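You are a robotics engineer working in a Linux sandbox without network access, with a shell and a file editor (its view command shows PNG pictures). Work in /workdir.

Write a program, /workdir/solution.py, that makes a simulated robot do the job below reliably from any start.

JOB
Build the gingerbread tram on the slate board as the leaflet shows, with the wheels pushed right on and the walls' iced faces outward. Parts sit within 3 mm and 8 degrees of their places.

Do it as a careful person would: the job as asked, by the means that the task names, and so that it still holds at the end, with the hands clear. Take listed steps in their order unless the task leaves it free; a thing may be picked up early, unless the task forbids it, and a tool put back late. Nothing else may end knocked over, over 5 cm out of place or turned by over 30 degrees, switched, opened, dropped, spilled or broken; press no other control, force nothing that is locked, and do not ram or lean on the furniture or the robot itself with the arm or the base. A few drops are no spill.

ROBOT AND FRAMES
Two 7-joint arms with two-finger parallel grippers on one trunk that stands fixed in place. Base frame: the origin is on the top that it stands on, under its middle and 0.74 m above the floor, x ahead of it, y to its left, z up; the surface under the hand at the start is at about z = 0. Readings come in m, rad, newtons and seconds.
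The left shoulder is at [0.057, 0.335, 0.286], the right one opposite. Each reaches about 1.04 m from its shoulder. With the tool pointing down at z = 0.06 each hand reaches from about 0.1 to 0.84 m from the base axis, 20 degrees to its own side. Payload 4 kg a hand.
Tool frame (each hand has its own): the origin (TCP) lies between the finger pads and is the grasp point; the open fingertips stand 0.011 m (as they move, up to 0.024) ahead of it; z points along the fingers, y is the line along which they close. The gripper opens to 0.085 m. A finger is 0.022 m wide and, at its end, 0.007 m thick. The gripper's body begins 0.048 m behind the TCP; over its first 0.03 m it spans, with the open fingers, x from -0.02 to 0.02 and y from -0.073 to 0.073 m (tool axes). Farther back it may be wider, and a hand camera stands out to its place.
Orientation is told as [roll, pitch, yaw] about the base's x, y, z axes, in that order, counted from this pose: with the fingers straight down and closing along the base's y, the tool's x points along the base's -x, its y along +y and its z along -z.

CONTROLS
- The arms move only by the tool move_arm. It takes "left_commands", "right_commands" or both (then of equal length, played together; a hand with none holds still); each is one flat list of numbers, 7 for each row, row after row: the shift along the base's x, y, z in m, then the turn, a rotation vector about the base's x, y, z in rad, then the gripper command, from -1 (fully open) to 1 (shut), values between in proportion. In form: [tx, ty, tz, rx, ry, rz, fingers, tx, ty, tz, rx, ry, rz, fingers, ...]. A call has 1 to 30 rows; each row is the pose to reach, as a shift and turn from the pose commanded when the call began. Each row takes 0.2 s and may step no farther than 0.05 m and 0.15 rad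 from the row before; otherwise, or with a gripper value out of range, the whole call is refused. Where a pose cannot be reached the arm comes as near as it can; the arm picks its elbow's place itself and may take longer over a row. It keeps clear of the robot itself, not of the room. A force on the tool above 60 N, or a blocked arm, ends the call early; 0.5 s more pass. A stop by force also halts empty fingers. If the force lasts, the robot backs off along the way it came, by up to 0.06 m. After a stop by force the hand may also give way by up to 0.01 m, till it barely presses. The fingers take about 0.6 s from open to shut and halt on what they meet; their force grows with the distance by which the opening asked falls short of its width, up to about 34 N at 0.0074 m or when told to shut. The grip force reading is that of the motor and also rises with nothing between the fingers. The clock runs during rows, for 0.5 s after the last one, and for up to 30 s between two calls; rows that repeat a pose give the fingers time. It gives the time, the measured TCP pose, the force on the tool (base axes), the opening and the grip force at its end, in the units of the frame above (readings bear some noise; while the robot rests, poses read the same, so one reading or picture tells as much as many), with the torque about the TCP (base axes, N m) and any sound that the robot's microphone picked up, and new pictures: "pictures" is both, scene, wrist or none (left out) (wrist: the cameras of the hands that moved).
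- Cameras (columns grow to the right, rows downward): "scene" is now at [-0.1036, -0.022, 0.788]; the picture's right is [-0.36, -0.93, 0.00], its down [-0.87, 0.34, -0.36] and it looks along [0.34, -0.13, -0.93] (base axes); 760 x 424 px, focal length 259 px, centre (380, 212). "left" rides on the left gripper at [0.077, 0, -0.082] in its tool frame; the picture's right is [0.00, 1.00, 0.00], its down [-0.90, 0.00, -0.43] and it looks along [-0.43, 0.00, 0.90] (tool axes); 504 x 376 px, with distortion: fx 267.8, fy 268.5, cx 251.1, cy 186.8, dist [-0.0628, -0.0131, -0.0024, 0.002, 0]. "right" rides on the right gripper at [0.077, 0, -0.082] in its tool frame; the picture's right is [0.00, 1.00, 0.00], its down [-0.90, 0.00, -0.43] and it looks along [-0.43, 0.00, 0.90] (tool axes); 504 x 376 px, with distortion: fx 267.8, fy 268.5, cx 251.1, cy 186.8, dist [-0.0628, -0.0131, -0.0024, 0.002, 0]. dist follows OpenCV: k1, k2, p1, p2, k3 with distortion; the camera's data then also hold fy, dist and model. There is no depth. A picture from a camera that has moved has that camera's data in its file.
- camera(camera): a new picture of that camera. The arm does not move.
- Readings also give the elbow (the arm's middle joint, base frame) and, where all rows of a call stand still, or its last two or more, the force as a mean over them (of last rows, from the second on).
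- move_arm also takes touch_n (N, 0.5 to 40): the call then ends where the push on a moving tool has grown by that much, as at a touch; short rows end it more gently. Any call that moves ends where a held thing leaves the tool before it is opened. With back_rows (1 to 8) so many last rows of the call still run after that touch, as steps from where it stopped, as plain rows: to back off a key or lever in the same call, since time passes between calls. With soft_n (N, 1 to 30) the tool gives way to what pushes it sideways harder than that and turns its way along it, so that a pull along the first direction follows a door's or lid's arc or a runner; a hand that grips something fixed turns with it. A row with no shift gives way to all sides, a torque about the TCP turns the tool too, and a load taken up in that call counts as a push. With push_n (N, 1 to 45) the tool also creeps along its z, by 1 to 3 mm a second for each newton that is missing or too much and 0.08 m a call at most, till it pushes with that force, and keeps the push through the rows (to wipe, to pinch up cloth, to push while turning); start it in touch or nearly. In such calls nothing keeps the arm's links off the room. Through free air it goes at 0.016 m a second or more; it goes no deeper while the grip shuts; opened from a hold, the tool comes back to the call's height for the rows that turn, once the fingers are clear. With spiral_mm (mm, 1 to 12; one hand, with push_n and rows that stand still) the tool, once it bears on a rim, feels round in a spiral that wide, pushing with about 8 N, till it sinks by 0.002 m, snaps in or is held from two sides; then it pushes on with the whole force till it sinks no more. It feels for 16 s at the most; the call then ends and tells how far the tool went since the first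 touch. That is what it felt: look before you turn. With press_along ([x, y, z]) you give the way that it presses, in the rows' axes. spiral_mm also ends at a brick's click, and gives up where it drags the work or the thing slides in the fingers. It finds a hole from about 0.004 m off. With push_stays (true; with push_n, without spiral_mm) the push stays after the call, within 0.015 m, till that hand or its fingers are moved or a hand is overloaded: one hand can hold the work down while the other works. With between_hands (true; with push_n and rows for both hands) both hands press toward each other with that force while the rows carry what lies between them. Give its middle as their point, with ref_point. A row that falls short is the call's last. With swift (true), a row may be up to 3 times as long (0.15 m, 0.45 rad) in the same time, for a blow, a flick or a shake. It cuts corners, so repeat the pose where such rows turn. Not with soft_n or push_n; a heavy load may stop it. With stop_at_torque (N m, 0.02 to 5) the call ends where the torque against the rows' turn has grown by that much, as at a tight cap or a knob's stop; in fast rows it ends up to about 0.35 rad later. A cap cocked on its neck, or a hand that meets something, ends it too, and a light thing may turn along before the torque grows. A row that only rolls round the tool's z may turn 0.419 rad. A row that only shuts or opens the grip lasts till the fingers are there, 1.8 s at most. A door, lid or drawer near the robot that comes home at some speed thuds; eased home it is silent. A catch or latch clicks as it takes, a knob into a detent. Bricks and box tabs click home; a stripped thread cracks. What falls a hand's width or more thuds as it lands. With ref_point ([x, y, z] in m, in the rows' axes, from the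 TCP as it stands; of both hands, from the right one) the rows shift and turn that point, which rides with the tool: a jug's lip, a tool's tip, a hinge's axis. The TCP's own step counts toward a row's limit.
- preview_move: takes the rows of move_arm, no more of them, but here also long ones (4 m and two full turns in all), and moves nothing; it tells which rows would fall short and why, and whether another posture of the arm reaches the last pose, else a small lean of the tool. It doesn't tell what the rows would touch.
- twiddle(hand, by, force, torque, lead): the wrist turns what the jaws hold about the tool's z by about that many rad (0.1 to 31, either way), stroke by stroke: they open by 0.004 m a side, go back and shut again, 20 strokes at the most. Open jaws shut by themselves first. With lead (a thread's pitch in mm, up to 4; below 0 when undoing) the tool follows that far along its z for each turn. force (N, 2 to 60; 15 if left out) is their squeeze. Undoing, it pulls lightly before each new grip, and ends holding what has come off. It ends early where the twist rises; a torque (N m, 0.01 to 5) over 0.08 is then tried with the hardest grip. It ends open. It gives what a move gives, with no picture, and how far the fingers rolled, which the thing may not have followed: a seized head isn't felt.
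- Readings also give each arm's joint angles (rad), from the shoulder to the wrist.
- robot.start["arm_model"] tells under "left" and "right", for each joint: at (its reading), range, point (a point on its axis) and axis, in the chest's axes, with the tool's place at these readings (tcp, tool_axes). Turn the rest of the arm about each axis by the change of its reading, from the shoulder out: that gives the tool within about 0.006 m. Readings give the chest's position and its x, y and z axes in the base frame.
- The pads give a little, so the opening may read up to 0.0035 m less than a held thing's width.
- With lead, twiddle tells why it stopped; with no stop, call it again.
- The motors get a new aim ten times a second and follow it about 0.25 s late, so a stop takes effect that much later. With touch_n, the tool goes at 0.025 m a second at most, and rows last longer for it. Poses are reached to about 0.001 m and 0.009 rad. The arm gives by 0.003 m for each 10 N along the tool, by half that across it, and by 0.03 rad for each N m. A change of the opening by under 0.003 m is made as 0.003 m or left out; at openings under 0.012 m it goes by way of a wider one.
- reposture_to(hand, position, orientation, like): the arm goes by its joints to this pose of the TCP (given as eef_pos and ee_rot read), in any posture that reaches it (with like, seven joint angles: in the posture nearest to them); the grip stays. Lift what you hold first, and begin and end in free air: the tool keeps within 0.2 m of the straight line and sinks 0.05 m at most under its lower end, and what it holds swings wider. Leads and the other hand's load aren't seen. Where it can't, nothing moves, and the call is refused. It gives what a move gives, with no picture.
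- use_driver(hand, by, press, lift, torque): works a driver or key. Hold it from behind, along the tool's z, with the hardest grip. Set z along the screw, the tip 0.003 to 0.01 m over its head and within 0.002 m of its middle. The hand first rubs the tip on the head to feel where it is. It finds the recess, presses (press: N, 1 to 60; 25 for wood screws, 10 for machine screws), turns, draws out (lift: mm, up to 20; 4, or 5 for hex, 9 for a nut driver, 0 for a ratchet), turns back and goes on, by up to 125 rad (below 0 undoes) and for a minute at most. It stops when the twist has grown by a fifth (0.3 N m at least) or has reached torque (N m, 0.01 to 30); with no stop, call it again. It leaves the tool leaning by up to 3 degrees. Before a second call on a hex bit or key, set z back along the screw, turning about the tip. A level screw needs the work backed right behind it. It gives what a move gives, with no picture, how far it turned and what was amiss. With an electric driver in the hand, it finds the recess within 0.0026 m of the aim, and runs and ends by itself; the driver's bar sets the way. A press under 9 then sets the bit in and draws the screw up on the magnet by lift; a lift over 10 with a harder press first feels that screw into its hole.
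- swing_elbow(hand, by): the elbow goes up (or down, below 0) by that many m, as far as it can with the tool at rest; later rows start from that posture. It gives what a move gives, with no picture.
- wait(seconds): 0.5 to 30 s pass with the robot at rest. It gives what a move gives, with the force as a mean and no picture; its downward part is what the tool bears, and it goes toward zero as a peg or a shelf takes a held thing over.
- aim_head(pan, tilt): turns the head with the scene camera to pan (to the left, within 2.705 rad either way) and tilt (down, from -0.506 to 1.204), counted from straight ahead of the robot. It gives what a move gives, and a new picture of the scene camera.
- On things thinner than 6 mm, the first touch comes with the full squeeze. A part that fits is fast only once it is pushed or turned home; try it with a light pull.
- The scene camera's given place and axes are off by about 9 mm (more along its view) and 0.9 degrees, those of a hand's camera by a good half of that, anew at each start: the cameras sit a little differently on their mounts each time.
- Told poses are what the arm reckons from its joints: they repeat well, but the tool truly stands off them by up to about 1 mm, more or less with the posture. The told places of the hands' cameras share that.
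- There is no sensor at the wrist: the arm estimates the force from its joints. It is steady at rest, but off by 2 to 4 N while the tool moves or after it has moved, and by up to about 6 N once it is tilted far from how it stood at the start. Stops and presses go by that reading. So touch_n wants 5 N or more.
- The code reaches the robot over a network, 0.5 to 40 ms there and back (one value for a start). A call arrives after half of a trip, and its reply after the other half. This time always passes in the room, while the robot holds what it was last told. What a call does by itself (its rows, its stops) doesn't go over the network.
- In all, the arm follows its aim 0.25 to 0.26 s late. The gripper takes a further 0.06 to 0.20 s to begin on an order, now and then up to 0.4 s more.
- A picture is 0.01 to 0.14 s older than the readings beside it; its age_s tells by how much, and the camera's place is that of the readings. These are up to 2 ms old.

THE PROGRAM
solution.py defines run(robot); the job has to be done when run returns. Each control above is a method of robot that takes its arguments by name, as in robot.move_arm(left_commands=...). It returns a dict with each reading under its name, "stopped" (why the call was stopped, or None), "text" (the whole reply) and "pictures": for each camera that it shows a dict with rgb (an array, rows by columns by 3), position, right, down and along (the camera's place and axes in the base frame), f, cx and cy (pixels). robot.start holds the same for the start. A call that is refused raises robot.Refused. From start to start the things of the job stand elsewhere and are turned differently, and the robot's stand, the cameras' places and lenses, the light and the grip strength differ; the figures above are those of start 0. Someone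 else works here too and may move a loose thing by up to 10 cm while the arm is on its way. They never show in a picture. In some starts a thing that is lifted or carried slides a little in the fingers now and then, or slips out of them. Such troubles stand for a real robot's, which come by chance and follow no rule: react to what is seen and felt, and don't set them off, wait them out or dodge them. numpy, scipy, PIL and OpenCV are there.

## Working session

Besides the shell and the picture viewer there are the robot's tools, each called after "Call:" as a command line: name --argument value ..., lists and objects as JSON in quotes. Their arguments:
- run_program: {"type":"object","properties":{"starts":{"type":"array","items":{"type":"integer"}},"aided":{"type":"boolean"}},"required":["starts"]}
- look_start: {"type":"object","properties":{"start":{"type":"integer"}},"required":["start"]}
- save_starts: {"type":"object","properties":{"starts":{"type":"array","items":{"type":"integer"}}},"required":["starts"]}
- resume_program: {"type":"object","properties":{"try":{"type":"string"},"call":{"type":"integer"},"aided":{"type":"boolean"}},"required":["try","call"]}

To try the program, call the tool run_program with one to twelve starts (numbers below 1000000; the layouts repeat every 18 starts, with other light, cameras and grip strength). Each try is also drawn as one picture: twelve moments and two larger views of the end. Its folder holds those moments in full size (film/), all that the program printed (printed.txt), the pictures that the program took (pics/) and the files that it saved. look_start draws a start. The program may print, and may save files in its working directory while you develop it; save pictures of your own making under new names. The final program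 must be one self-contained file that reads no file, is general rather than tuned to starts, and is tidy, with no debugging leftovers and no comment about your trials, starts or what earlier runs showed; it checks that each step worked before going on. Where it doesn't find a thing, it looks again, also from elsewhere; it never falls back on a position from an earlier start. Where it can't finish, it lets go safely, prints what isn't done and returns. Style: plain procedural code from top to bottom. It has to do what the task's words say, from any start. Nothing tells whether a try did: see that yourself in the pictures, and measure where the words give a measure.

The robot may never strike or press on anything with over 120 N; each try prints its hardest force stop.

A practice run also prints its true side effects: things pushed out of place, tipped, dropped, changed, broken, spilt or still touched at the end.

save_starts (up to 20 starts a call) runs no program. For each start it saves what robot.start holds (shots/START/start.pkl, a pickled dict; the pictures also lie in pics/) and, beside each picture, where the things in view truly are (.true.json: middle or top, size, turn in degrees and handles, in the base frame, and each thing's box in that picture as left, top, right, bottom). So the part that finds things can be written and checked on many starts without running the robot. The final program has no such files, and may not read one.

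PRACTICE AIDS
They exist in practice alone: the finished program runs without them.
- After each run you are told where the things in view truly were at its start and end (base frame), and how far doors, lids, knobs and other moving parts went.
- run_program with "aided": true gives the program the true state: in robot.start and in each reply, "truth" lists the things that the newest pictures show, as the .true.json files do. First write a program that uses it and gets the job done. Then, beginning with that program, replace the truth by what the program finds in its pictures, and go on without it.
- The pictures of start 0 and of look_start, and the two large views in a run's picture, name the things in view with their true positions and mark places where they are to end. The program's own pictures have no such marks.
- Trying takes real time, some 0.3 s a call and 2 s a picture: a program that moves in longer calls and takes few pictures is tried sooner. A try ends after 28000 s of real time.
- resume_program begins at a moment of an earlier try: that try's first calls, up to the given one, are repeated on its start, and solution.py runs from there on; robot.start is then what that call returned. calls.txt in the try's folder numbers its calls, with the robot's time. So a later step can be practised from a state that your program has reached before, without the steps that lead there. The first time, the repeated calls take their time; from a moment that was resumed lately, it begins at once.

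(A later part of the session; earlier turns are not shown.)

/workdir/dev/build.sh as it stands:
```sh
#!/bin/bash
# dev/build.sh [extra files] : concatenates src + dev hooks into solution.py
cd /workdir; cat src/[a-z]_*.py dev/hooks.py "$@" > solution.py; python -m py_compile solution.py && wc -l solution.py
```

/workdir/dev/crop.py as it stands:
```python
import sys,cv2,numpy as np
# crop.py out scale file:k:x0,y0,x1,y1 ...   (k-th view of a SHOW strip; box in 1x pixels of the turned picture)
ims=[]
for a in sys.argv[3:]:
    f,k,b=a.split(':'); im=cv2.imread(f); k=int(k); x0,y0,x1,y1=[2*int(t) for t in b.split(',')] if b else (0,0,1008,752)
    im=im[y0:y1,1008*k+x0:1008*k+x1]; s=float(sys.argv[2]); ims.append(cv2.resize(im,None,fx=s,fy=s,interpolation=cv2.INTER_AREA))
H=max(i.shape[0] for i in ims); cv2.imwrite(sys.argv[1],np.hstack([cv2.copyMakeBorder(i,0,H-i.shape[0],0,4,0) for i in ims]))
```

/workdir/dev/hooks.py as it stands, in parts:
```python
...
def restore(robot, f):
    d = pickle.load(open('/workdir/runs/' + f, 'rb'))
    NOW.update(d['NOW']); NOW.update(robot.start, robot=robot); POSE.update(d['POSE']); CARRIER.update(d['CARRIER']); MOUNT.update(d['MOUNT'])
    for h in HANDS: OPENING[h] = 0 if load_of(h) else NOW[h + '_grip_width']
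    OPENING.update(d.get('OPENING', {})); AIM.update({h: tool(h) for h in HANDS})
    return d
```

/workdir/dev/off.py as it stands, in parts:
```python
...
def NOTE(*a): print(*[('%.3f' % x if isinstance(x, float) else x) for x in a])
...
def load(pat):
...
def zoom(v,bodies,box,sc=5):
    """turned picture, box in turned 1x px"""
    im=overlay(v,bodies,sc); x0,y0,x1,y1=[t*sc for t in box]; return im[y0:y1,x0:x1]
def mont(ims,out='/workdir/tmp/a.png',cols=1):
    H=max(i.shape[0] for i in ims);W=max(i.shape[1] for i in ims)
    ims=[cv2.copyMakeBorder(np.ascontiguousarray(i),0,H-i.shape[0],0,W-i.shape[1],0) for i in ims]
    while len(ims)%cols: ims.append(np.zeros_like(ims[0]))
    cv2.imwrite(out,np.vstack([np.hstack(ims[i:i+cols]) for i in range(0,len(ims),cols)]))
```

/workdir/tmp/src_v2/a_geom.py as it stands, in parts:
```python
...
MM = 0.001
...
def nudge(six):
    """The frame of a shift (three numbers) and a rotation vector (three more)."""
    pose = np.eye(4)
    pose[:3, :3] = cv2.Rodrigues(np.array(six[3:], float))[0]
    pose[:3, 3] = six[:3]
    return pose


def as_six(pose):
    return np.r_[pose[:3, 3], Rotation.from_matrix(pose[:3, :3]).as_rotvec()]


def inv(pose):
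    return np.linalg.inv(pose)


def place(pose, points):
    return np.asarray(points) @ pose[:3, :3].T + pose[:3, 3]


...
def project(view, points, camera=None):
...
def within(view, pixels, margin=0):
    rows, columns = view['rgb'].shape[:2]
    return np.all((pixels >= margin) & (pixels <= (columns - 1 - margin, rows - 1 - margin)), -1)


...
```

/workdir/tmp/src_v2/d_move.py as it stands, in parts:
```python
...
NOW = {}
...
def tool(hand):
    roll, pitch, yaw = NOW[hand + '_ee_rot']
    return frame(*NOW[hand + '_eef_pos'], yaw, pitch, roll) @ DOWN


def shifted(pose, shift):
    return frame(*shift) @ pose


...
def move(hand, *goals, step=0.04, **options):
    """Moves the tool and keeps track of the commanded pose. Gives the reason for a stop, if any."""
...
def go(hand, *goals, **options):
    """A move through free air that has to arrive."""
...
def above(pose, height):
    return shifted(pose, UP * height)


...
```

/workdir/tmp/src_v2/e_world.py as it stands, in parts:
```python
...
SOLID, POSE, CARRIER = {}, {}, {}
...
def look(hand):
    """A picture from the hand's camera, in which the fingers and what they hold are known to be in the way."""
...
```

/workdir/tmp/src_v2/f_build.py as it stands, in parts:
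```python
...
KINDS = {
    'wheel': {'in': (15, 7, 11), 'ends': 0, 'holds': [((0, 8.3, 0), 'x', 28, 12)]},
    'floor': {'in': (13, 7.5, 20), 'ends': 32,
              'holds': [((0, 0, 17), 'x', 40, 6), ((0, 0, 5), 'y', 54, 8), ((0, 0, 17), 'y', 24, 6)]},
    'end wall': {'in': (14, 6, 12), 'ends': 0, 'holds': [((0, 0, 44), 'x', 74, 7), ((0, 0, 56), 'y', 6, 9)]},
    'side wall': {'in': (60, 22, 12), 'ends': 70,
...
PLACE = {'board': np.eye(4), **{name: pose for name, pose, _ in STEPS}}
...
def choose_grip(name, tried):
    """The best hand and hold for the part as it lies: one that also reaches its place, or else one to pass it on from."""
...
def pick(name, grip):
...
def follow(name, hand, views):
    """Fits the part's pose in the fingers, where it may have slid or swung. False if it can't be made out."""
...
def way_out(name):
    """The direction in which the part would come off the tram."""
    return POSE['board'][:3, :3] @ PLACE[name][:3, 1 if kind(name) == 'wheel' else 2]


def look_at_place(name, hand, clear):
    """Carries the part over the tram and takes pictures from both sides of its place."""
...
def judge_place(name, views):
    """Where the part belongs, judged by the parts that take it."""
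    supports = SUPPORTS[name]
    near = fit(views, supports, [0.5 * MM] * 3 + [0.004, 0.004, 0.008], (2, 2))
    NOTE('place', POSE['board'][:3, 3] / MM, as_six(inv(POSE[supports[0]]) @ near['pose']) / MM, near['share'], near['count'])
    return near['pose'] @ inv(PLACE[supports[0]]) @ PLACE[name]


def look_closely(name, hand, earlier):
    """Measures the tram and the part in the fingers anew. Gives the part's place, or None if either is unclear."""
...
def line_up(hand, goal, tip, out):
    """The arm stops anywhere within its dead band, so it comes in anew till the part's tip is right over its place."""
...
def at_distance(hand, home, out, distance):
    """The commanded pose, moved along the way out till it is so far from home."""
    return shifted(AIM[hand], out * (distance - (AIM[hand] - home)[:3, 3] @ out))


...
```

```bash
cd /workdir && ls runs/030_start12/*floor*pkl; cat > dev/x4.py <<'EOF'

def run(robot):
    restore(robot, '030_start12/s197_floor_place.pkl')
    name, hand = 'floor', 'left'
    goal = POSE['board'] @ PLACE[name]
    out = way_out(name)
    tip = place(POSE[name], [0, 0, 0])
    for y in (-2.0, -1.5, -1.0, -0.5, 0, 0.5, 1.0):
        for x in (-0.5, 0, 0.5):
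            home = goal @ nudge(np.array([x, y, 0, 0, 0, 0]) * MM) @ inv(POSE[name])
            line_up(hand, shifted(home, out * 15 * MM), tip, out)
            a = as_six(inv(goal) @ tool(hand) @ POSE[name]) / MM
            move(hand, at_distance(hand, home, out, 7 * MM), step=0.001)
            NOTE(x, y, a[[0, 1, 5]], as_six(inv(goal) @ tool(hand) @ POSE[name]) / MM, NOW[hand + '_ft_force'])
            go(hand, at_distance(hand, home, out, 17 * MM), step=0.004)
    v = look(hand); follow(name, hand, [v])
EOF
grep -n "\[19[3-9]" runs/030_start12/log.txt | cut -c1-120; sed -n 193,202p runs/030_start12/calls.txt
```

```text
runs/030_start12/s181_floor_pick.pkl
runs/030_start12/s194_floor_place.pkl
runs/030_start12/s200_floor_place.pkl
runs/030_start12/s207_floor_check.pkl
140:[194 440/350] held floor [ 0.01 -0.    0.37 -0.33 -5.25  0.86] 0.905 437 0.905 1
141:[194 440/350] place [344.86 -66.43  -0.23] [-0.   -0.    0.01 -0.03 -0.03  0.02] 0.991 1613
142:[199 447/353] pushed [ 0.16 -0.85  9.48] [0.4, 2.6, 2.0]
193 439.7 s move_arm
194 439.7 s camera
195 441.3 s move_arm
196 442.4 s move_arm
197 443.5 s move_arm
198 444.6 s move_arm
199 447.1 s move_arm
200 447.1 s camera
201 450.7 s move_arm
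202 452.2 s move_arm
```

```bash
cd /workdir && sed -i 's/s197_floor/s194_floor/' dev/x4.py && dev/build.sh dev/x4.py
```

```text
1549 solution.py
```

Call:
resume_program --try "030_start12" --call 194

```text
start 12: the program ran to its end; ended at 612 s after 126 calls; force stops 0; side effects: tram floor is still touched; picture: runs/031_start12/film.png
truly, at the start (base frame, m): slate board middle [0.346, -0.066, 0.03], turned -86.0 degrees; chocolate wheel middle [0.265, 0.214, 0.02], turned -103.0 degrees; chocolate wheel middle [0.313, 0.203, 0.02], turned -103.0 degrees; chocolate wheel middle [0.249, 0.146, 0.02], turned -103.0 degrees; chocolate wheel middle [0.298, 0.134, 0.02], turned -103.0 degrees; gingerbread floor middle [0.16, -0.04, 0.012], turned -76.0 degrees; gingerbread end wall middle [0.416, 0.289, 0.053], turned -54.0 degrees; gingerbread end wall middle [0.488, 0.192, 0.053], turned -54.0 degrees; gingerbread side wall middle [0.478, -0.286, 0.036], turned -76.0 degrees; gingerbread side wall middle [0.529, -0.273, 0.036], turned -76.0 degrees; gingerbread roof middle [0.348, -0.329, 0.01], turned -88.0 degrees; marzipan sign middle [0.175, 0.09, 0.009], turned 111.0 degrees; marzipan sign middle [0.479, -0.109, 0.009], turned 136.0 degrees; chocolate pantograph middle [0.313, 0.335, 0.033], turned -120.0 degrees; biscuit holder middle [0.503, -0.28, 0.01], turned -76.0 degrees; leaflet middle [0.683, -0.029, 0.133], turned -90.0 degrees
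truly, at the end (base frame, m): slate board middle [0.345, -0.066, 0.03], turned -86.0 degrees; chocolate wheel middle [0.323, -0.036, 0.03], turned 94.0 degrees; chocolate wheel middle [0.327, -0.1, 0.03], turned 94.0 degrees; gingerbread floor middle [0.343, -0.067, 0.076], turned 94.0 degrees; gingerbread end wall middle [0.416, 0.289, 0.053], turned -54.0 degrees; gingerbread end wall middle [0.488, 0.192, 0.053], turned -54.0 degrees; gingerbread side wall middle [0.478, -0.286, 0.036], turned -76.0 degrees; gingerbread side wall middle [0.529, -0.273, 0.036], turned -76.0 degrees; gingerbread roof middle [0.348, -0.329, 0.01], turned -88.0 degrees; marzipan sign middle [0.175, 0.09, 0.009], turned 111.0 degrees; marzipan sign middle [0.479, -0.109, 0.009], turned 136.0 degrees; chocolate pantograph middle [0.313, 0.335, 0.033], turned -120.0 degrees; biscuit holder middle [0.281, 0.174, 0.006], turned -103.0 degrees; biscuit holder middle [0.503, -0.28, 0.01], turned -76.0 degrees; leaflet middle [0.683, -0.029, 0.133], turned -90.0 degrees; biscuit holder middle [0.452, 0.241, 0.011], turned -54.0 degrees
```

```bash
cd /workdir && cat runs/031*/log.txt
```

```text
[5 447/269] -0.500 -2.000 [-0.63 -1.65  4.21] [-0.05 -1.59  9.59  3.57 -7.16  4.1 ] [-0.4, 4.0, 4.6]
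[12 456/278] 0 -2.000 [-0.66 -1.55  4.23] [ 0.1  -1.38  9.29  1.56 -5.17  3.15] [0.9, 2.5, 4.5]
[18 464/285] 0.500 -2.000 [ 0.37 -1.68  4.21] [ 0.17 -1.66  9.39  2.55 -2.17  4.21] [-0.7, 1.1, 5.7]
[25 474/293] -0.500 -1.500 [-1.1  -1.18  4.21] [ -0.23  -1.44   8.8    1.58 -10.17   3.05] [1.5, 2.0, 3.0]
[32 483/301] 0 -1.500 [-0.59 -1.05  4.21] [-0.08 -1.06  8.59  1.56 -5.17  2.15] [0.9, 2.4, 3.4]
[38 491/309] 0.500 -1.500 [ 0.57 -1.63  4.21] [ 0.   -1.27  8.69  1.56 -5.17  2.15] [-1.3, 0.4, 1.7]
[45 500/317] -0.500 -1.000 [-1.22 -1.01  4.23] [-0.28 -1.52  8.8  -0.44 -6.18  2.14] [1.3, 2.3, 2.8]
[52 510/325] 0 -1.000 [-0.91 -0.93  4.23] [-0.19 -1.15  8.69  1.56 -5.17  4.15] [0.8, 2.5, 4.8]
[59 519/334] 0.500 -1.000 [ 0.18 -1.    4.23] [ 0.21 -1.18  8.89  1.56 -5.17  2.15] [0.8, 2.4, 2.8]
[66 528/343] -0.500 -0.500 [-1.25 -0.5   4.21] [ 0.05 -1.23  8.8  -0.42 -9.18  2.08] [2.4, 4.8, 3.3]
[73 538/351] 0 -0.500 [-0.74 -0.34  4.21] [ 0.02 -1.14  8.8  -0.44 -5.18  4.16] [2.2, 0.9, 1.9]
[76 543/356] 0.500 -0.500 [ 0.25 -0.51  4.21] [-0.09 -1.23  8.9  -0.44 -5.18  4.16] [2.0, 0.4, 1.7]
[79 548/360] -0.500 0 [-0.53  0.25  4.23] [-0.1  -0.89  9.1   0.58 -7.18  6.11] [0.1, 2.5, 3.2]
[82 553/365] 0 0 [0.09 0.11 4.21] [-0.04 -0.67  8.9  -1.43 -5.19  5.16] [1.2, 0.9, 3.6]
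[88 561/372] 0.500 0 [ 0.29 -0.01  4.21] [-0.24 -0.89  9.09  0.55 -3.18  5.19] [1.1, 1.7, 2.1]
[93 568/379] -0.500 0.500 [-0.62  0.45  4.23] [-0.45 -0.83  9.2  -1.42 -8.19  5.1 ] [1.7, 4.3, 5.1]
[100 577/387] 0 0.500 [-0.92  0.47  4.23] [-0.05 -0.77  9.4  -1.43 -5.2   6.16] [0.3, 1.4, 2.4]
[107 587/396] 0.500 0.500 [0.15 0.9  4.21] [-0.08 -0.71  9.4  -2.46 -1.2   6.24] [2.7, 3.4, 3.6]
[110 592/400] -0.500 1.000 [-0.53  1.15  4.21] [-1.17  0.45 10.5  -0.43 -5.19  7.16] [0.0, 2.9, 5.1]
[117 601/408] 0 1.000 [-0.77  0.67  4.21] [-0.2  -0.46  9.4  -1.44 -3.2   6.2 ] [1.6, 1.2, 3.0]
[124 610/417] 0.500 1.000 [-0.28  1.03  4.23] [-0.15 -0.76  9.   -1.43 -5.19  5.16] [1.4, 0.5, 3.7]
[126 612/419] held floor [-0.04  0.76 -0.27 -2.05 -1.76  2.17] 0.861 421 0.861 1
```

```bash
cd /workdir && ls runs/030_start12/*wheel_4*pkl; cat > dev/x4.py <<'EOF'

def run(robot):
    restore(robot, '030_start12/s173_wheel_4_check.pkl')
    name = 'floor'
    KINDS[name]['holds'] = KINDS[name]['holds'][1:2]
    grip = choose_grip(name, []); pick(name, grip); hand = grip['hand']
    touch = 13 * MM
    earlier = look_at_place(name, hand, touch + 5 * MM)
    entry = above(shifted(judge_place(name, earlier) @ inv(POSE[name]), way_out(name) * (touch + 4 * MM)), 4 * MM)
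    go(hand, above(entry, 0.03), entry)
    goal = look_closely(name, hand, earlier)
    out = way_out(name)
    tip = place(POSE[name], [0, 0, 0])
    for x, y in ((0, 0), (-1, 0), (1, 0), (0, 1), (0, -1), (-0.5, 0), (0.5, 0)):
        home = goal @ nudge(np.array([x, y, 0, 0, 0, 0]) * MM) @ inv(POSE[name])
        line_up(hand, shifted(home, out * 15 * MM), tip, out)
        a = as_six(inv(goal) @ tool(hand) @ POSE[name]) / MM
        move(hand, at_distance(hand, home, out, 6 * MM), step=0.001)
        NOTE(x, y, a[[0, 1, 5]], as_six(inv(goal) @ tool(hand) @ POSE[name]) / MM, NOW[hand + '_ft_force'])
        go(hand, at_distance(hand, home, out, 17 * MM), step=0.004)
    v = look(hand); follow(name, hand, [v])
EOF
dev/build.sh dev/x4.py
```

```text
runs/030_start12/s150_wheel_4_pick.pkl
runs/030_start12/s163_wheel_4_place.pkl
runs/030_start12/s166_wheel_4_place.pkl
runs/030_start12/s173_wheel_4_check.pkl
1554 solution.py
```

Call:
resume_program --try "030_start12" --call 173

```text
start 12: the program ran to its end; ended at 478 s after 48 calls; force stops 0; side effects: tram floor is still touched; picture: runs/032_start12/film.png
truly, at the start (base frame, m): slate board middle [0.346, -0.066, 0.03], turned -86.0 degrees; chocolate wheel middle [0.265, 0.214, 0.02], turned -103.0 degrees; chocolate wheel middle [0.313, 0.203, 0.02], turned -103.0 degrees; chocolate wheel middle [0.249, 0.146, 0.02], turned -103.0 degrees; chocolate wheel middle [0.298, 0.134, 0.02], turned -103.0 degrees; gingerbread floor middle [0.16, -0.04, 0.012], turned -76.0 degrees; gingerbread end wall middle [0.416, 0.289, 0.053], turned -54.0 degrees; gingerbread end wall middle [0.488, 0.192, 0.053], turned -54.0 degrees; gingerbread side wall middle [0.478, -0.286, 0.036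], turned -76.0 degrees; gingerbread side wall middle [0.529, -0.273, 0.036], turned -76.0 degrees; gingerbread roof middle [0.348, -0.329, 0.01], turned -88.0 degrees; marzipan sign middle [0.175, 0.09, 0.009], turned 111.0 degrees; marzipan sign middle [0.479, -0.109, 0.009], turned 136.0 degrees; chocolate pantograph middle [0.313, 0.335, 0.033], turned -120.0 degrees; biscuit holder middle [0.503, -0.28, 0.01], turned -76.0 degrees; leaflet middle [0.683, -0.029, 0.133], turned -90.0 degrees
truly, at the end (base frame, m): slate board middle [0.345, -0.066, 0.03], turned -86.0 degrees; chocolate wheel middle [0.323, -0.036, 0.03], turned 94.0 degrees; chocolate wheel middle [0.362, -0.033, 0.031], turned -86.0 degrees; chocolate wheel middle [0.327, -0.1, 0.031], turned 94.0 degrees; chocolate wheel middle [0.366, -0.097, 0.03], turned -86.0 degrees; gingerbread floor middle [0.344, -0.067, 0.076], turned 94.0 degrees; gingerbread end wall middle [0.416, 0.289, 0.053], turned -54.0 degrees; gingerbread end wall middle [0.488, 0.192, 0.053], turned -54.0 degrees; gingerbread side wall middle [0.478, -0.286, 0.036], turned -76.0 degrees; gingerbread side wall middle [0.529, -0.273, 0.036], turned -76.0 degrees; gingerbread roof middle [0.348, -0.329, 0.01], turned -88.0 degrees; marzipan sign middle [0.175, 0.09, 0.009], turned 111.0 degrees; marzipan sign middle [0.479, -0.109, 0.009], turned 136.0 degrees; chocolate pantograph middle [0.313, 0.335, 0.033], turned -120.0 degrees; biscuit holder middle [0.281, 0.174, 0.006], turned -103.0 degrees; biscuit holder middle [0.503, -0.28, 0.01], turned -76.0 degrees
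```

```bash
cd /workdir && cat runs/032*/log.txt
```

```text
[0 397/231] grip ('right', 0, 1, 0, 180) 0.515 2 [ 0.    0.   20.92]
[5 408/237]   spot floor [ 1.52 -0.09  0.96  3.29 -4.68  2.51] 0.973 502
[5 408/237]   shows floor 0.986
[7 410/239] part floor [-0.01  0.02  0.02  2.71  0.41 -0.06] 0.941 998 z 0.215
[10 414/241] width 52.800 15.100 [-2.9, 0.9, 2.0]
[16 431/255] held floor [  1.53  -0.59   0.36   1.11 -13.02  -0.17] 0.631 258 0.631 1
[16 431/256]   spot board [ 0.17 -0.42 -0.29  0.45 -0.48 -0.75] 0.936 628
[16 431/256]   shows board 0.942
[18 434/258] place [344.5  -65.55  -0.08] [-0.    0.    0.02  0.04  0.1  -0.03] 0.980 1173
[20 436/261] held floor [ 0.3   0.04 -0.48  0.63  1.09 -1.13] 0.781 321 0.781 1
[20 436/261] place [344.56 -65.91   0.53] [-0.    0.    0.02  0.02  0.05 -0.02] 0.983 1376
[23 441/265] 0 0 [-0.23  0.12 -0.02] [ 0.05  0.22  5.83 -0.95 -2.55 -0.02] [-1.1, 0.8, 1.4]
[28 448/271] -1 0 [-1.35 -0.04 -0.04] [-0.23 -0.2   6.64 -2.96 -4.54 -0.05] [-3.0, 4.6, 0.8]
[32 454/276] 1 0 [ 0.76  0.05 -0.02] [ 0.72 -0.33  5.73 -0.95 -2.55 -0.02] [-2.9, -0.6, -0.1]
[36 460/280] 0 1 [-0.05  1.27 -0.04] [ 0.38  0.42  5.83 -4.95 -2.54 -0.07] [2.0, 1.4, -0.4]
[39 466/284] 0 -1 [-0.1  -0.83 -0.04] [ 0.3  -0.54  6.43 -2.95 -2.54 -0.04] [-1.7, 1.0, 1.3]
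[42 471/288] -0.500 0 [-0.35 -0.07 -0.02] [-0.26 -0.1   6.53 -2.95 -2.54 -0.04] [-1.8, 0.5, -0.2]
[46 477/292] 0.500 0 [ 0.55 -0.17 -0.04] [ 0.26  0.31  6.13 -0.95 -2.55 -0.02] [-2.2, 2.2, 0.3]
[48 478/294] held floor [ 0.15  0.01  0.23  0.3  -1.16 -0.01] 0.780 327 0.780 1
```

```bash
cd /workdir; for s in 6 8 9 11 12 14 16; do echo == $s; grep -E "SLID|TROUBLE|short|detour" runs/030_start$s/log.txt | cut -c1-150 | head -24; done
```

```text
== 6
[207 436/351] SLID floor [  0.55  -0.07  -0.25   0.69 -20.41   0.9 ] 0.801 398 0.783 1
[354 720/539] SLID side wall 2 [ 1.83 -0.66  4.48 -4.35 41.2  18.  ] 0.827 148 0.881 2
[358 729/549] SLID side wall 2 [ 0.16  0.08 -0.73  1.75  7.49  0.83] 0.833 65 0.562 2
[477 973/774] detour
[488 1006/803] SLID pantograph [  0.59   0.09   3.3   -0.97 -17.77  -0.52] 1.000 53 0.855 2
== 8
[186 411/330] SLID floor [ -1.01   2.11   1.66  -3.34 -23.04  -3.91] 0.677 348 0.558 1
[229 482/382] SLID end wall 1 [ 0.07  0.31  0.33 -0.43 -1.13 -0.47] 0.798 95 0.732 2
[377 785/582] TROUBLE sign 1 the sign 1 is not as expected
[483 1001/795] SLID pantograph [ 1.97  0.69 -2.24  2.19  0.36  0.36] 0.719 41 0.443 2
[487 1006/806] SLID pantograph [ 0.01  0.28  0.    0.29 -4.96  0.35] 0.871 27 0.781 2
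== 9
[231 538/394] SLID end wall 1 [-1.09  0.49  6.29 -0.32 13.28  2.16] 0.909 487 0.325 1
[371 818/591] SLID roof [-1.21 -0.1   1.27  1.   23.27 -0.23] 0.904 497 0.843 1
[399 862/654] SLID roof [  2.16  -0.11  -0.96  -1.95 -66.18   0.09] 0.920 470 0.849 1
[416 887/691] SLID roof [-0.56 -0.14 -0.71 -4.97 75.93  1.5 ] 0.937 488 0.741 1
[420 893/705] short [-0.61  1.2   1.53  2.73 -2.68  2.93]
[438 921/749] TROUBLE roof the roof does not go in
[469 969/796] TROUBLE sign 1 the fingers have met something on their way to the sign 1
[555 1114/948] TROUBLE pantograph stopped in row 4 (left hand): the held thing left the tool; the commanded pose is now the measured one
[619 1338/1104] TROUBLE pantograph there is no way to take hold of it
[680 1555/1246] TROUBLE pantograph there is no way to take hold of it
[741 1774/1387] TROUBLE pantograph there is no way to take hold of it
[802 1984/1526] TROUBLE pantograph there is no way to take hold of it
[863 2194/1674] TROUBLE pantograph there is no way to take hold of it
[924 2402/1830] TROUBLE pantograph there is no way to take hold of it
[985 2626/1992] TROUBLE pantograph there is no way to take hold of it
[1068 2910/2210] TROUBLE pantograph there is no way to take hold of it
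[1142 3176/2407] TROUBLE pantograph there is no way to take hold of it
== 11
[63 203/210] detour
[255 528/403] SLID end wall 2 [-1.69  0.73  4.32  1.74  2.14  1.2 ] 0.873 454 0.397 1
[277 560/429] short [0.36 0.92 1.83 3.77 3.5  3.66]
[435 863/660] SLID sign 2 [ 1.76  1.    6.61 -1.55 -2.39  1.59] 0.816 115 0.158 1
[473 927/752] SLID pantograph [ 1.06 -0.01 -1.47 -0.56  6.73  0.22] 0.732 41 0.679 2
[478 933/762] SLID pantograph [  1.8    1.9   -1.1   -0.55 -44.3    1.31] 0.821 23 0.679 2
== 12
[295 611/455] SLID side wall 1 [ 0.61  0.07  0.86 -1.32  2.63 -3.76] 0.840 100 0.832 2
[409 803/614] TROUBLE sign 2 the sign 2 is not as expected
[477 939/750] SLID pantograph [ 1.3  -1.28 -2.33 -2.36 20.08 -2.28] 0.789 30 0.686 2
[485 948/764] SLID pantograph [  0.1   -0.43  -0.42   3.33 -14.09   1.51] 0.865 32 0.815 2
[494 959/782] SLID pantograph [  0.79   0.01  -0.34  -0.24 -67.97   0.29] 0.840 21 0.680 2
== 14
[210 470/374] SLID floor [  0.5   -0.27   5.93   0.24 -33.1    1.13] 0.858 435 0.054 1
[268 583/436] SLID end wall 2 [-1.49  0.91  4.94  0.84 15.05 -0.03] 0.858 467 0.652 1
[306 635/476] SLID side wall 1 [ 1.34 -0.46  6.06 -3.75 12.83 -1.15] 0.855 148 0.621 2
[406 816/616] SLID sign 1 [ -1.32  -0.51  -1.28   0.73 -15.42  -0.98] 0.844 119 0.294 1
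[439 867/668] TROUBLE sign 2 stopped in row 4 (right hand): the held thing left the tool; the commanded pose is now the measured one
[481 955/758] SLID sign 2 [  4.7   -0.21  -6.64  -0.28 -43.21  -0.45] 0.618 76 0.560 1
[483 958/763] SLID sign 2 [-4.35 -0.01  6.01 -0.08 49.36 -0.2 ] 0.688 86 0.520 1
[488 965/771] SLID sign 2 [  2.27  -0.12  -2.7   -0.32 -32.86   0.06] 0.582 71 0.520 1
[490 968/774] SLID sign 2 [-2.36  0.01  2.97  0.03 34.26 -0.56] 0.677 84 0.636 1
[516 1002/828] SLID sign 2 [  3.97   0.25  -5.26  -0.44 -50.07  -0.26] 0.642 79 0.589 1
[518 1005/834] SLID sign 2 [-3.63 -0.31  5.25 -0.29 48.7   0.11] 0.718 89 0.533 1
[535 1028/868] TROUBLE sign 2 the sign 2 does not go in
[545 1037/882] SLID sign 2 [-0.07  0.12  0.36  0.19 -3.54 -0.66] 0.739 105 0.679 1
[548 1042/891] SLID sign 2 [  4.    -0.15  -5.2   -0.15 -57.37  -0.12] 0.648 79 0.587 1
[550 1045/897] SLID sign 2 [-3.66  0.09  4.84  0.1  59.86 -0.33] 0.685 85 0.492 1
[569 1071/937] SLID sign 2 [  1.9   -0.2   -2.33  -0.35 -37.45   0.23] 0.653 79 0.568 1
[577 1081/954] SLID sign 2 [  3.1   -0.04  -4.91  -0.05 -25.35  -0.46] 0.628 76 0.545 1
[579 1084/960] SLID sign 2 [-4.28 -0.44  6.06  0.44 50.18 -0.54] 0.678 80 0.488 1
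[605 1119/1006] TROUBLE sign 2 the sign 2 does not go in
[619 1135/1027] SLID sign 2 [  4.03   0.4   -5.58  -0.54 -47.02  -0.38] 0.642 79 0.581 1
[621 1138/1032] SLID sign 2 [-3.89  0.09  5.52  0.1  45.2  -0.25] 0.680 85 0.492 1
[628 1146/1041] SLID sign 2 [  4.04  -0.02  -4.9   -0.33 -40.07  -0.13] 0.615 75 0.553 1
[630 1149/1046] SLID sign 2 [-3.63 -0.33  5.23  0.48 39.39 -0.54] 0.710 88 0.508 1
[642 1166/1070] SLID sign 2 [   2.59   -0.02    7.63   -0.09 -640.95    0.38] 0.713 87 0.544 1
== 16
```

```bash
cd /workdir && sed -n '/CHECK sign 1/,$p' runs/030_start14/log.txt | grep -vE "  (spot|shows)|place|pushed|caught|SLID|held|across" | cut -c1-260; ls runs/030_start14/*.jpg | sed -n '/s43/,$p' | grep -v place | xargs -n1 basename | tr '\n' ' '; sed -n 432,440p runs/030_start14/calls.txt
```

```text
[420 836/644] CHECK sign 1 [-0.19 -0.26 -0.15  6.67 -6.15 -0.41] 0.937 164 True
[420 836/644] grip ('right', 0, 1, 0, 180) 0.166 2 [ 0.    0.   23.42]
[427 848/649] part sign 2 [ 0.04  0.06  0.05  8.11 -3.25 -1.73] 0.988 244 z 0.780
[430 852/651] width 33.300 16.000 [0.3, 0.3, 0.1]
[449 890/686] stray [398.7  40.1  15. ] 0.105
[455 896/695] stray [381.2  37.6  21. ] 0.670
[455 896/704] fallen sign 2 [381.2  37.6  21. ] [(0.95, 128), (0.95, 126), (0.96, 125), (0.96, 124), (0.93, 127), (0.75, 138), (0.73, 123), (0.73, 124)] [380.56  37.54   8.16 -19.11 462.97  47.93]
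[455 896/705] grip ('left', 0, 0, 0, 180) 1.321 2 [ 0.    0.   27.92]
[462 923/721] part sign 2 [-0.03  0.15 -0.04 15.89  1.97  1.79] 0.907 206 z 8.524
[465 927/724] width 33.600 15.700 [-0.7, 0.2, -1.8]
[535 1028/868] TROUBLE sign 2 the sign 2 does not go in
[605 1119/1006] TROUBLE sign 2 the sign 2 does not go in
[677 1213/1130] TROUBLE sign 2 the sign 2 does not go in
[685 1232/1144] grip ('right', 0, 0, 0, 180) 1.123 2 [ 0.    0.   24.92]
[693 1248/1152] part sign 2 [-0.05  0.02  0.02  2.26  5.89 -1.09] 0.890 211 z 8.903
[696 1252/1154] width 33.300 15.200 [2.6, 1.0, 0.3]
[723 1299/1204] CHECK sign 2 [-0.01 -0.1  -0.28  0.79 -0.22  1.23] 0.000 0 False
[733 1322/1216] stray [303.8 -77.5  15. ] 0.487
[739 1329/1221] stray [306.3 -77.5  15. ] 0.756
[739 1329/1226] fallen sign 2 [306.3 -77.5  15. ] [(0.99, 111), (0.99, 111), (0.99, 111), (0.99, 111), (0.99, 111), (0.99, 110), (0.99, 109), (0.93, 102)] [308.05 -77.98  -0.2  -20.97 -22.89 -17.41]
[739 1329/1226] grip ('left', 0, 1, 0, 180) 0.457 2 [ 0.    0.   23.92]
[746 1345/1233] part sign 2 [-0.12  0.09  0.09 11.59  8.77  3.12] 0.967 231 z 0.608
[749 1349/1235] width 33.300 15.200 [0.0, -1.0, -0.2]
[769 1376/1269] CHECK sign 2 [ 0.24 -0.66  0.09 -7.5   5.94 -3.76] 0.827 139 True
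[769 1376/1270] grip ('left', 0, 1, 0, 0) 0.724 2 [ 0.    0.   37.97]
[776 1389/1276] part pantograph [-0.15  0.05 -0.21  2.86 -9.92  2.1 ] 0.948 164 z 0.144
[779 1393/1278] width 5.600 26.700 [0.7, -0.6, -0.6]
[782 1403/1286] detour
[787 1425/1298] TROUBLE pantograph the pantograph has slipped out of the fingers
[795 1433/1304] stray [285.   26.7  51. ] 0.130
[795 1433/1304] stray [187.5  99.2   3. ] 0.129
[802 1453/1315] stray [287.5  29.2  87. ] 0.124
[802 1453/1315] stray [175.   96.7   3. ] 0.104
[802 1453/1321] fallen pantograph [287.5  29.2  87. ] [(0.79, 60), (0.79, 56), (0.81, 51), (0.74, 52), (0.74, 46), (0.68, 46), (0.52, 40), (0.48, 27)] [  269.53    63.76    72.63   532.24    14.37 -1446.38]
[810 1479/1333] stray [185.  106.7   3. ] 0.142
[810 1479/1334] stray [287.5 164.2 123. ] 0.086
[810 1479/1338] fallen pantograph [185.  106.7   3. ] [(0.99, 222), (0.99, 222), (0.99, 222), (0.99, 222), (0.99, 221), (0.99, 221), (1.0, 220), (1.0, 220)] [  191.33   101.28     3.51 -1247.59 -1180.04  1099.27]
[810 1479/1339] grip ('right', 1, 0, 270, 180) 3.737 1 [ -0.   -19.16  19.  ]
[818 1503/1349] part pantograph [ 0.04  0.06  0.24 26.36  2.17  0.89] 0.780 298 z 2.877
[821 1506/1350] width 49.300 13.000 [0.7, -0.7, 1.1]
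[824 1510/1354] grip ('left', 0, 0, 0, 0) 0.050 2 [ 0.    0.   37.97]
[824 1510/1356] grip None 0.973 0 False
[832 1535/1373] width 5.600 25.500 [0.8, -2.8, -0.3]
[859 1598/1434] CHECK pantograph [  0.14  -0.38  -0.09 -11.9   15.23   9.8 ] 0.866 155 True
432 856.5 s move_arm
433 861.1 s reposture_to
434 861.1 s preview_move
435 862.2 s move_arm
436 862.2 s camera
437 864.7 s move_arm
438 864.7 s camera
439 867.4 s move_arm
440 867.4 s camerabasename: missing operand
Try 'basename --help' for more information.
```

```bash
cd /workdir && ls runs/030_start14/ | grep jpg | awk -F_ '{n=substr($1,2)+0; if(n>430) print}' | grep -v place | tr '\n' ' '; ls runs/030_start14/ | grep jpg | grep sign_2_place | head -5; ls runs/030_start14/ | grep jpg | grep sign_2_place | tail -4; d=runs/030_start14; python dev/crop.py tmp/a.png 1 $d/s455_sign_2_fallen.jpg:0:150,80,350,280 $d/s455_sign_2_fallen.jpg:1:150,80,350,280 $d/s462_sign_2_pick.jpg:1:150,80,350,280  $d/s481_sign_2_place.jpg:0:150,80,350,280
```

```text
s440_sign_2_trouble.jpg s455_sign_2_fallen.jpg s462_sign_2_pick.jpg s536_sign_2_trouble.jpg s606_sign_2_trouble.jpg s678_sign_2_trouble.jpg s693_sign_2_pick.jpg s723_sign_2_check.jpg s724_sign_2_trouble.jpg s739_sign_2_fallen.jpg s746_sign_2_pick.jpg s769_sign_2_check.jpg s776_pantograph_pick.jpg s788_pantograph_trouble.jpg s802_pantograph_nothing.jpg s810_pantograph_fallen.jpg s818_pantograph_pick.jpg s830_pantograph_meet.jpg s859_pantograph_check.jpg s475_sign_2_place.jpg
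s481_sign_2_place.jpg
s483_sign_2_place.jpg
s488_sign_2_place.jpg
s490_sign_2_place.jpg
s713_sign_2_place.jpg
s718_sign_2_place.jpg
s759_sign_2_place.jpg
s762_sign_2_place.jpg
```

View /workdir/tmp/a.png

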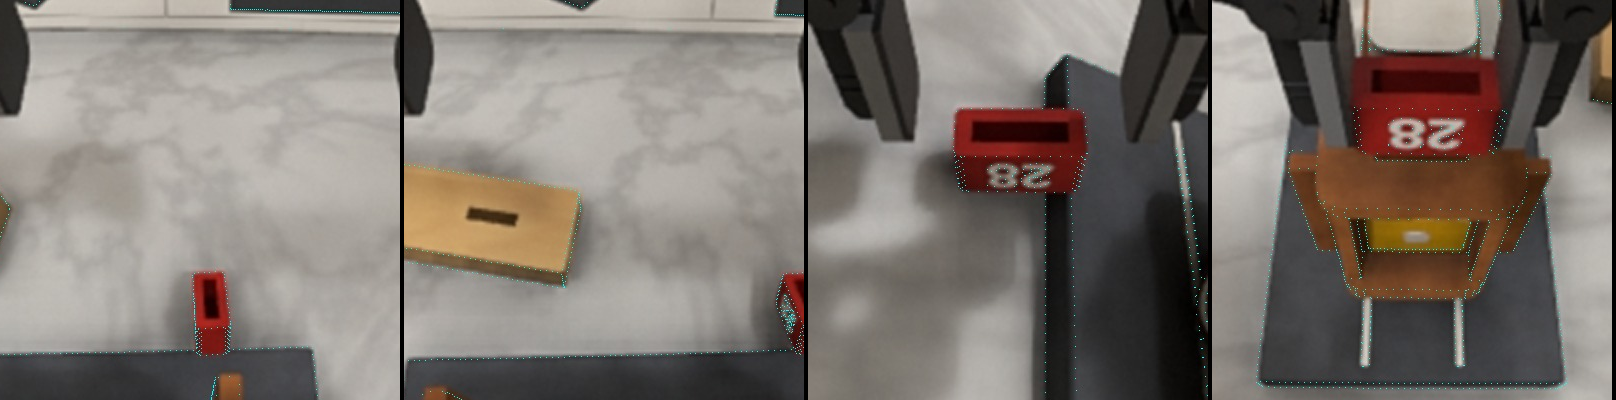

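```bash
cd /workdir && d=runs/030_start14; python dev/crop.py tmp/a.png 1 $d/s427_sign_2_pick.jpg:1:150,80,350,280 $d/s693_sign_2_pick.jpg:1:150,80,350,280 $d/s713_sign_2_place.jpg:0:150,80,350,280  $d/s746_sign_2_pick.jpg:1:150,80,350,280; sed -n '/^\[69[0-9]/,/^\[723/p' $d/log.txt | cut -c1-170 | grep -v "  s"
```

```text
[693 1248/1152] part sign 2 [-0.05  0.02  0.02  2.26  5.89 -1.09] 0.890 211 z 8.903
[696 1252/1154] width 33.300 15.200 [2.6, 1.0, 0.3]
[702 1268/1166] held sign 2 [ 1.28  0.45  0.45  0.71  1.67 -1.32] 0.700 98 0.700 1
[704 1271/1171] place [301.1  105.1    0.52] [-0.03  0.3  -0.13 -2.83  1.41  8.15] 0.985 672
[706 1274/1174] held sign 2 [ 0.26  0.13  0.11  0.63 -2.95 -1.19] 0.611 88 0.611 1
[706 1274/1175] place [301.3  105.3    0.29] [-0.02  0.33 -0.12 -3.03  1.35  8.66] 0.931 811
[710 1282/1181] pushed [ 1.06 -0.13  9.79] [0.6, 0.3, 2.3]
[711 1282/1183] held sign 2 [ 0.09  0.02 -0.06  0.1  -2.3   0.03] 0.566 73 0.566 1
[711 1282/1184] place [301.3  105.43   0.29] [-0.02  0.3  -0.11 -3.23  1.18  8.3 ] 0.907 808
[711 1282/1184] caught sign 2 [9.85 9.85] [1. 1.] 0.005
[713 1284/1189] SLID sign 2 [  -0.42   -0.07    8.59    0.8  -627.24   -1.83] 0.781 89 0.648 1
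[713 1284/1189] place [301.28 105.29   0.37] [ 0.    0.34 -0.11 -3.36  1.04  9.16] 0.932 809
[717 1293/1196] pushed [ 0.26 -0.36  1.64] [2.4, 0.7, 0.2]
[718 1293/1197] held sign 2 [ 0.15 -0.09  0.3   0.58  0.41 -0.64] 0.672 39 0.672 1
[718 1293/1197] place [300.93 105.22   0.4 ] [-0.01  0.3  -0.13 -2.67  1.25  7.95] 0.962 743
[718 1293/1197] caught sign 2 [1.39 1.39] [0.73 0.73] 0.002
[719 1296/1200] pushed [-0.56 -0.57 -3.31] [1.3, 0.7, -0.5]
[723 1299/1204] place [300.1  105.48  -0.09] [ 0.    0.01  0.03 -1.46 -0.73  0.88] 0.992 470
```

View /workdir/tmp/a.png

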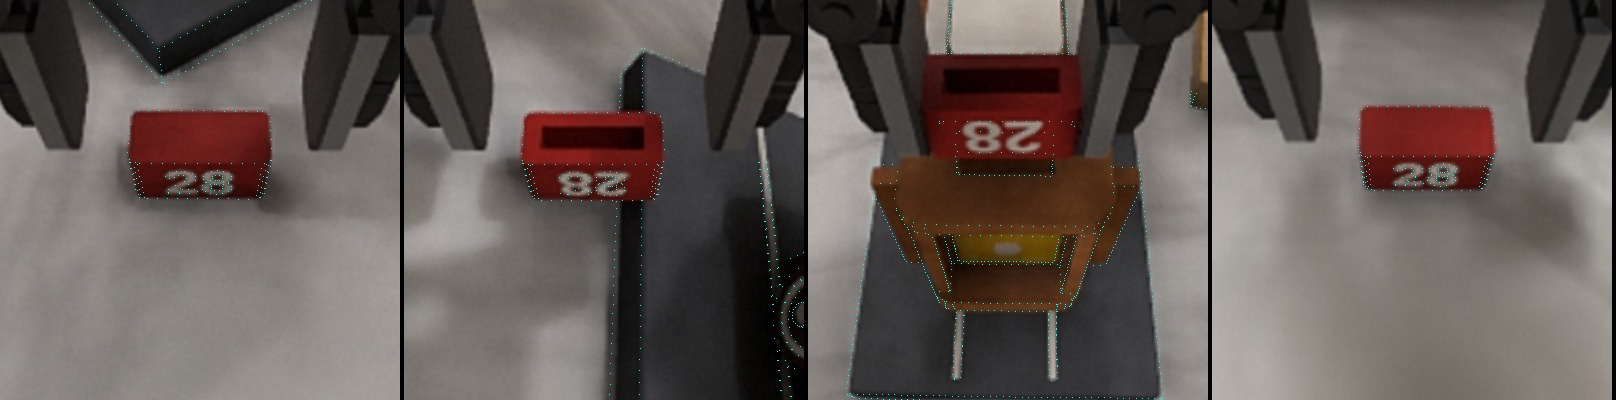

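```bash
cd /workdir && d=runs/030_start9; ls $d | grep jpg | awk -F_ '{n=substr($1,2)+0; if(n>540 && n<640) print}' | tr '\n' ' '; sed -n '/CHECK sign 2/,/^\[619/p' $d/log.txt | cut -c1-250 | grep -v "  sp"; python dev/crop.py tmp/a.png 0.75 $d/s619_pantograph_fallen.jpg:0: $d/s619_pantograph_fallen.jpg:1:
```

```text
s545_pantograph_pick.jpg s556_pantograph_trouble.jpg s571_pantograph_nothing.jpg s578_pantograph_nothing.jpg s590_pantograph_nothing.jpg s598_pantograph_nothing.jpg s611_pantograph_nothing.jpg s619_pantograph_fallen.jpg s632_pantograph_nothing.jpg s639_pantograph_nothing.jpg [538 1080/920] CHECK sign 2 [-0.35 -0.82 -0.08  3.85 -8.01 -2.8 ] 0.806 133 True
[538 1080/921] grip ('left', 0, 1, 0, 0) 0.101 2 [ 0.    0.   37.97]
[543 1094/928]   shows pantograph holder 0.976
[545 1096/930] part pantograph [-0.13 -0.24 -0.51 -4.97 -6.46  0.45] 0.954 165 z -0.474
[548 1100/933] width 5.000 37.600 [1.0, -1.7, 2.7]
[554 1112/945] held pantograph [-0.75  0.15 -0.77 -0.14 -1.89 -0.  ] 0.696 16 0.696 1
[554 1112/946]   shows board 0.940
[555 1114/948] TROUBLE pantograph stopped in row 4 (left hand): the held thing left the tool; the commanded pose is now the measured one
[564 1136/962] stray [368.4  36.1  69. ] 0.127
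[564 1136/963] stray [310.9 -86.4 135. ] 0.103
[571 1160/977] stray [370.9  11.1  57. ] 0.137
[571 1160/977] stray [303.4 141.1  15. ] 0.073
[571 1160/983] fallen pantograph [370.9  11.1  57. ] [(1.0, 3), (0.29, 7), (1.0, 1), (0.0, 0), (0.0, 0), (0.0, 0), (0.0, 0), (0.0, 0)] [ 378.58  -13.76   58.68 1966.98 1546.14 1371.83]
[578 1192/1000] stray [308.4 -86.4 135. ] 0.111
[578 1192/1000] stray [325.9  23.6 129. ] 0.092
[578 1192/1007] fallen pantograph [308.4 -86.4 135. ] [(0.57, 42), (0.64, 30), (0.39, 30), (0.4, 29), (0.43, 16), (0.58, 11), (0.37, 16), (0.44, 7)] [ 300.93  -63.05  139.87 2011.93 1480.61 -202.1 ]
[578 1192/1007]   shows pantograph 0.432
[584 1225/1023] stray [350.  45.  45.] 0.137
[584 1225/1023] stray [305.  142.5   9. ] 0.106
[590 1235/1031] stray [375.    7.5  57. ] 0.153
[590 1235/1031] stray [410.  287.5   9. ] 0.080
[590 1235/1037] fallen pantograph [375.    7.5  57. ] [(0.39, 12), (0.29, 11), (0.24, 13), (0.23, 13), (0.18, 9), (0.33, 1), (0.0, 0), (0.0, 0)] [  385.22    27.61    55.94 -1367.65  1608.74    82.71]
[598 1267/1052] stray [305.  137.5   9. ] 0.191
[598 1267/1052] stray [340.   42.5  45. ] 0.159
[598 1267/1056] fallen pantograph [305.  137.5   9. ] [(0.5, 49), (0.49, 47), (0.56, 35), (0.44, 34), (0.49, 27), (0.46, 26), (0.37, 30), (0.8, 4)] [  300.68   132.35    44.29 -1685.18 -2131.13 -1258.38]
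[604 1291/1070] stray [ 325. -120.   51.] 0.127
[604 1291/1070] stray [ 490.  -232.5   21. ] 0.113
[611 1312/1081] stray [ 300. -110.   75.] 0.139
[611 1312/1081] stray [ 452.5 -322.5   21. ] 0.104
[611 1312/1086] fallen pantograph [ 300. -110.   75.] [(0.51, 18), (0.42, 17), (0.3, 21), (0.41, 14), (0.37, 15), (0.34, 14), (0.57, 8), (0.5, 9)] [ 299.41 -101.35   51.62  472.97 -808.45 2855.82]
[619 1338/1099] stray [ 495. -240.   21.] 0.134
```

View /workdir/tmp/a.png

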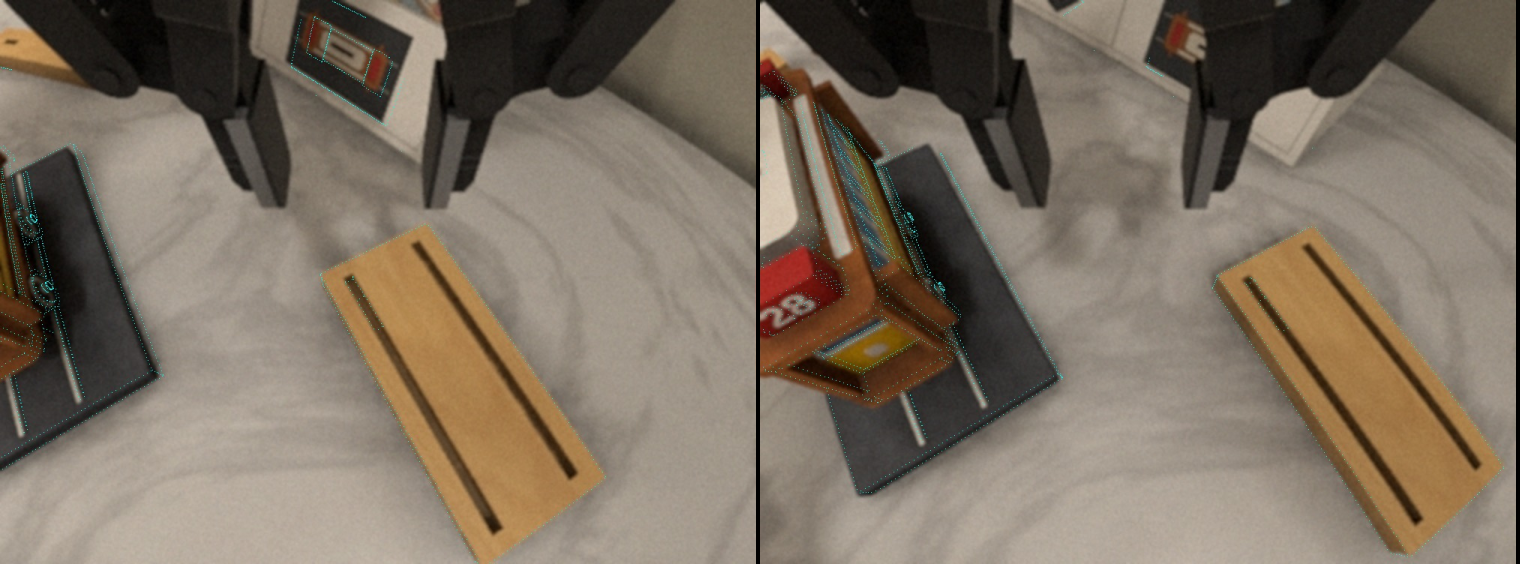

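```bash
cd /workdir && cat > tmp/p2.py <<'EOF'
exec(open('/workdir/dev/off.py').read())
ims=[]
for pat in ('s556','s571','s578','s590','s598','s611'):
    for v in load('030_start9/'+pat):
        c=project(v,np.array([[0.304,-0.026,0.04]]))[0]
        if not within(v,c,30): continue
        c=np.array([503,375])-c
        box=[int(c[0]-40),int(c[1]-40),int(c[0]+40),int(c[1]+40)]
        if min(box)<0: continue
        ims.append(zoom(v,[],box,4)); print(pat, place(inv(POSE['board']),v['camera'][:3,3])/MM)
mont(ims,cols=4)
EOF
python tmp/p2.py; ls runs/030_start9/film | tail -4
```

```text
s556 [-78.79 -26.02 326.9 ]
s571 [ 54.34  72.27 314.08]
s571 [160.7   95.23 314.34]
s578 [-88.72 124.82 374.79]
s578 [ 39.67 153.27 375.12]
s590 [ 60.91  85.3  290.17]
s590 [158.92 106.15 291.48]
s598 [141.99 142.09 249.49]
s611 [-106.29   77.05  294.86]
s611 [ -6.72  98.35 296.09]
08_1745s.png
09_2165s.png
10_2694s.png
11_3196s.png
```

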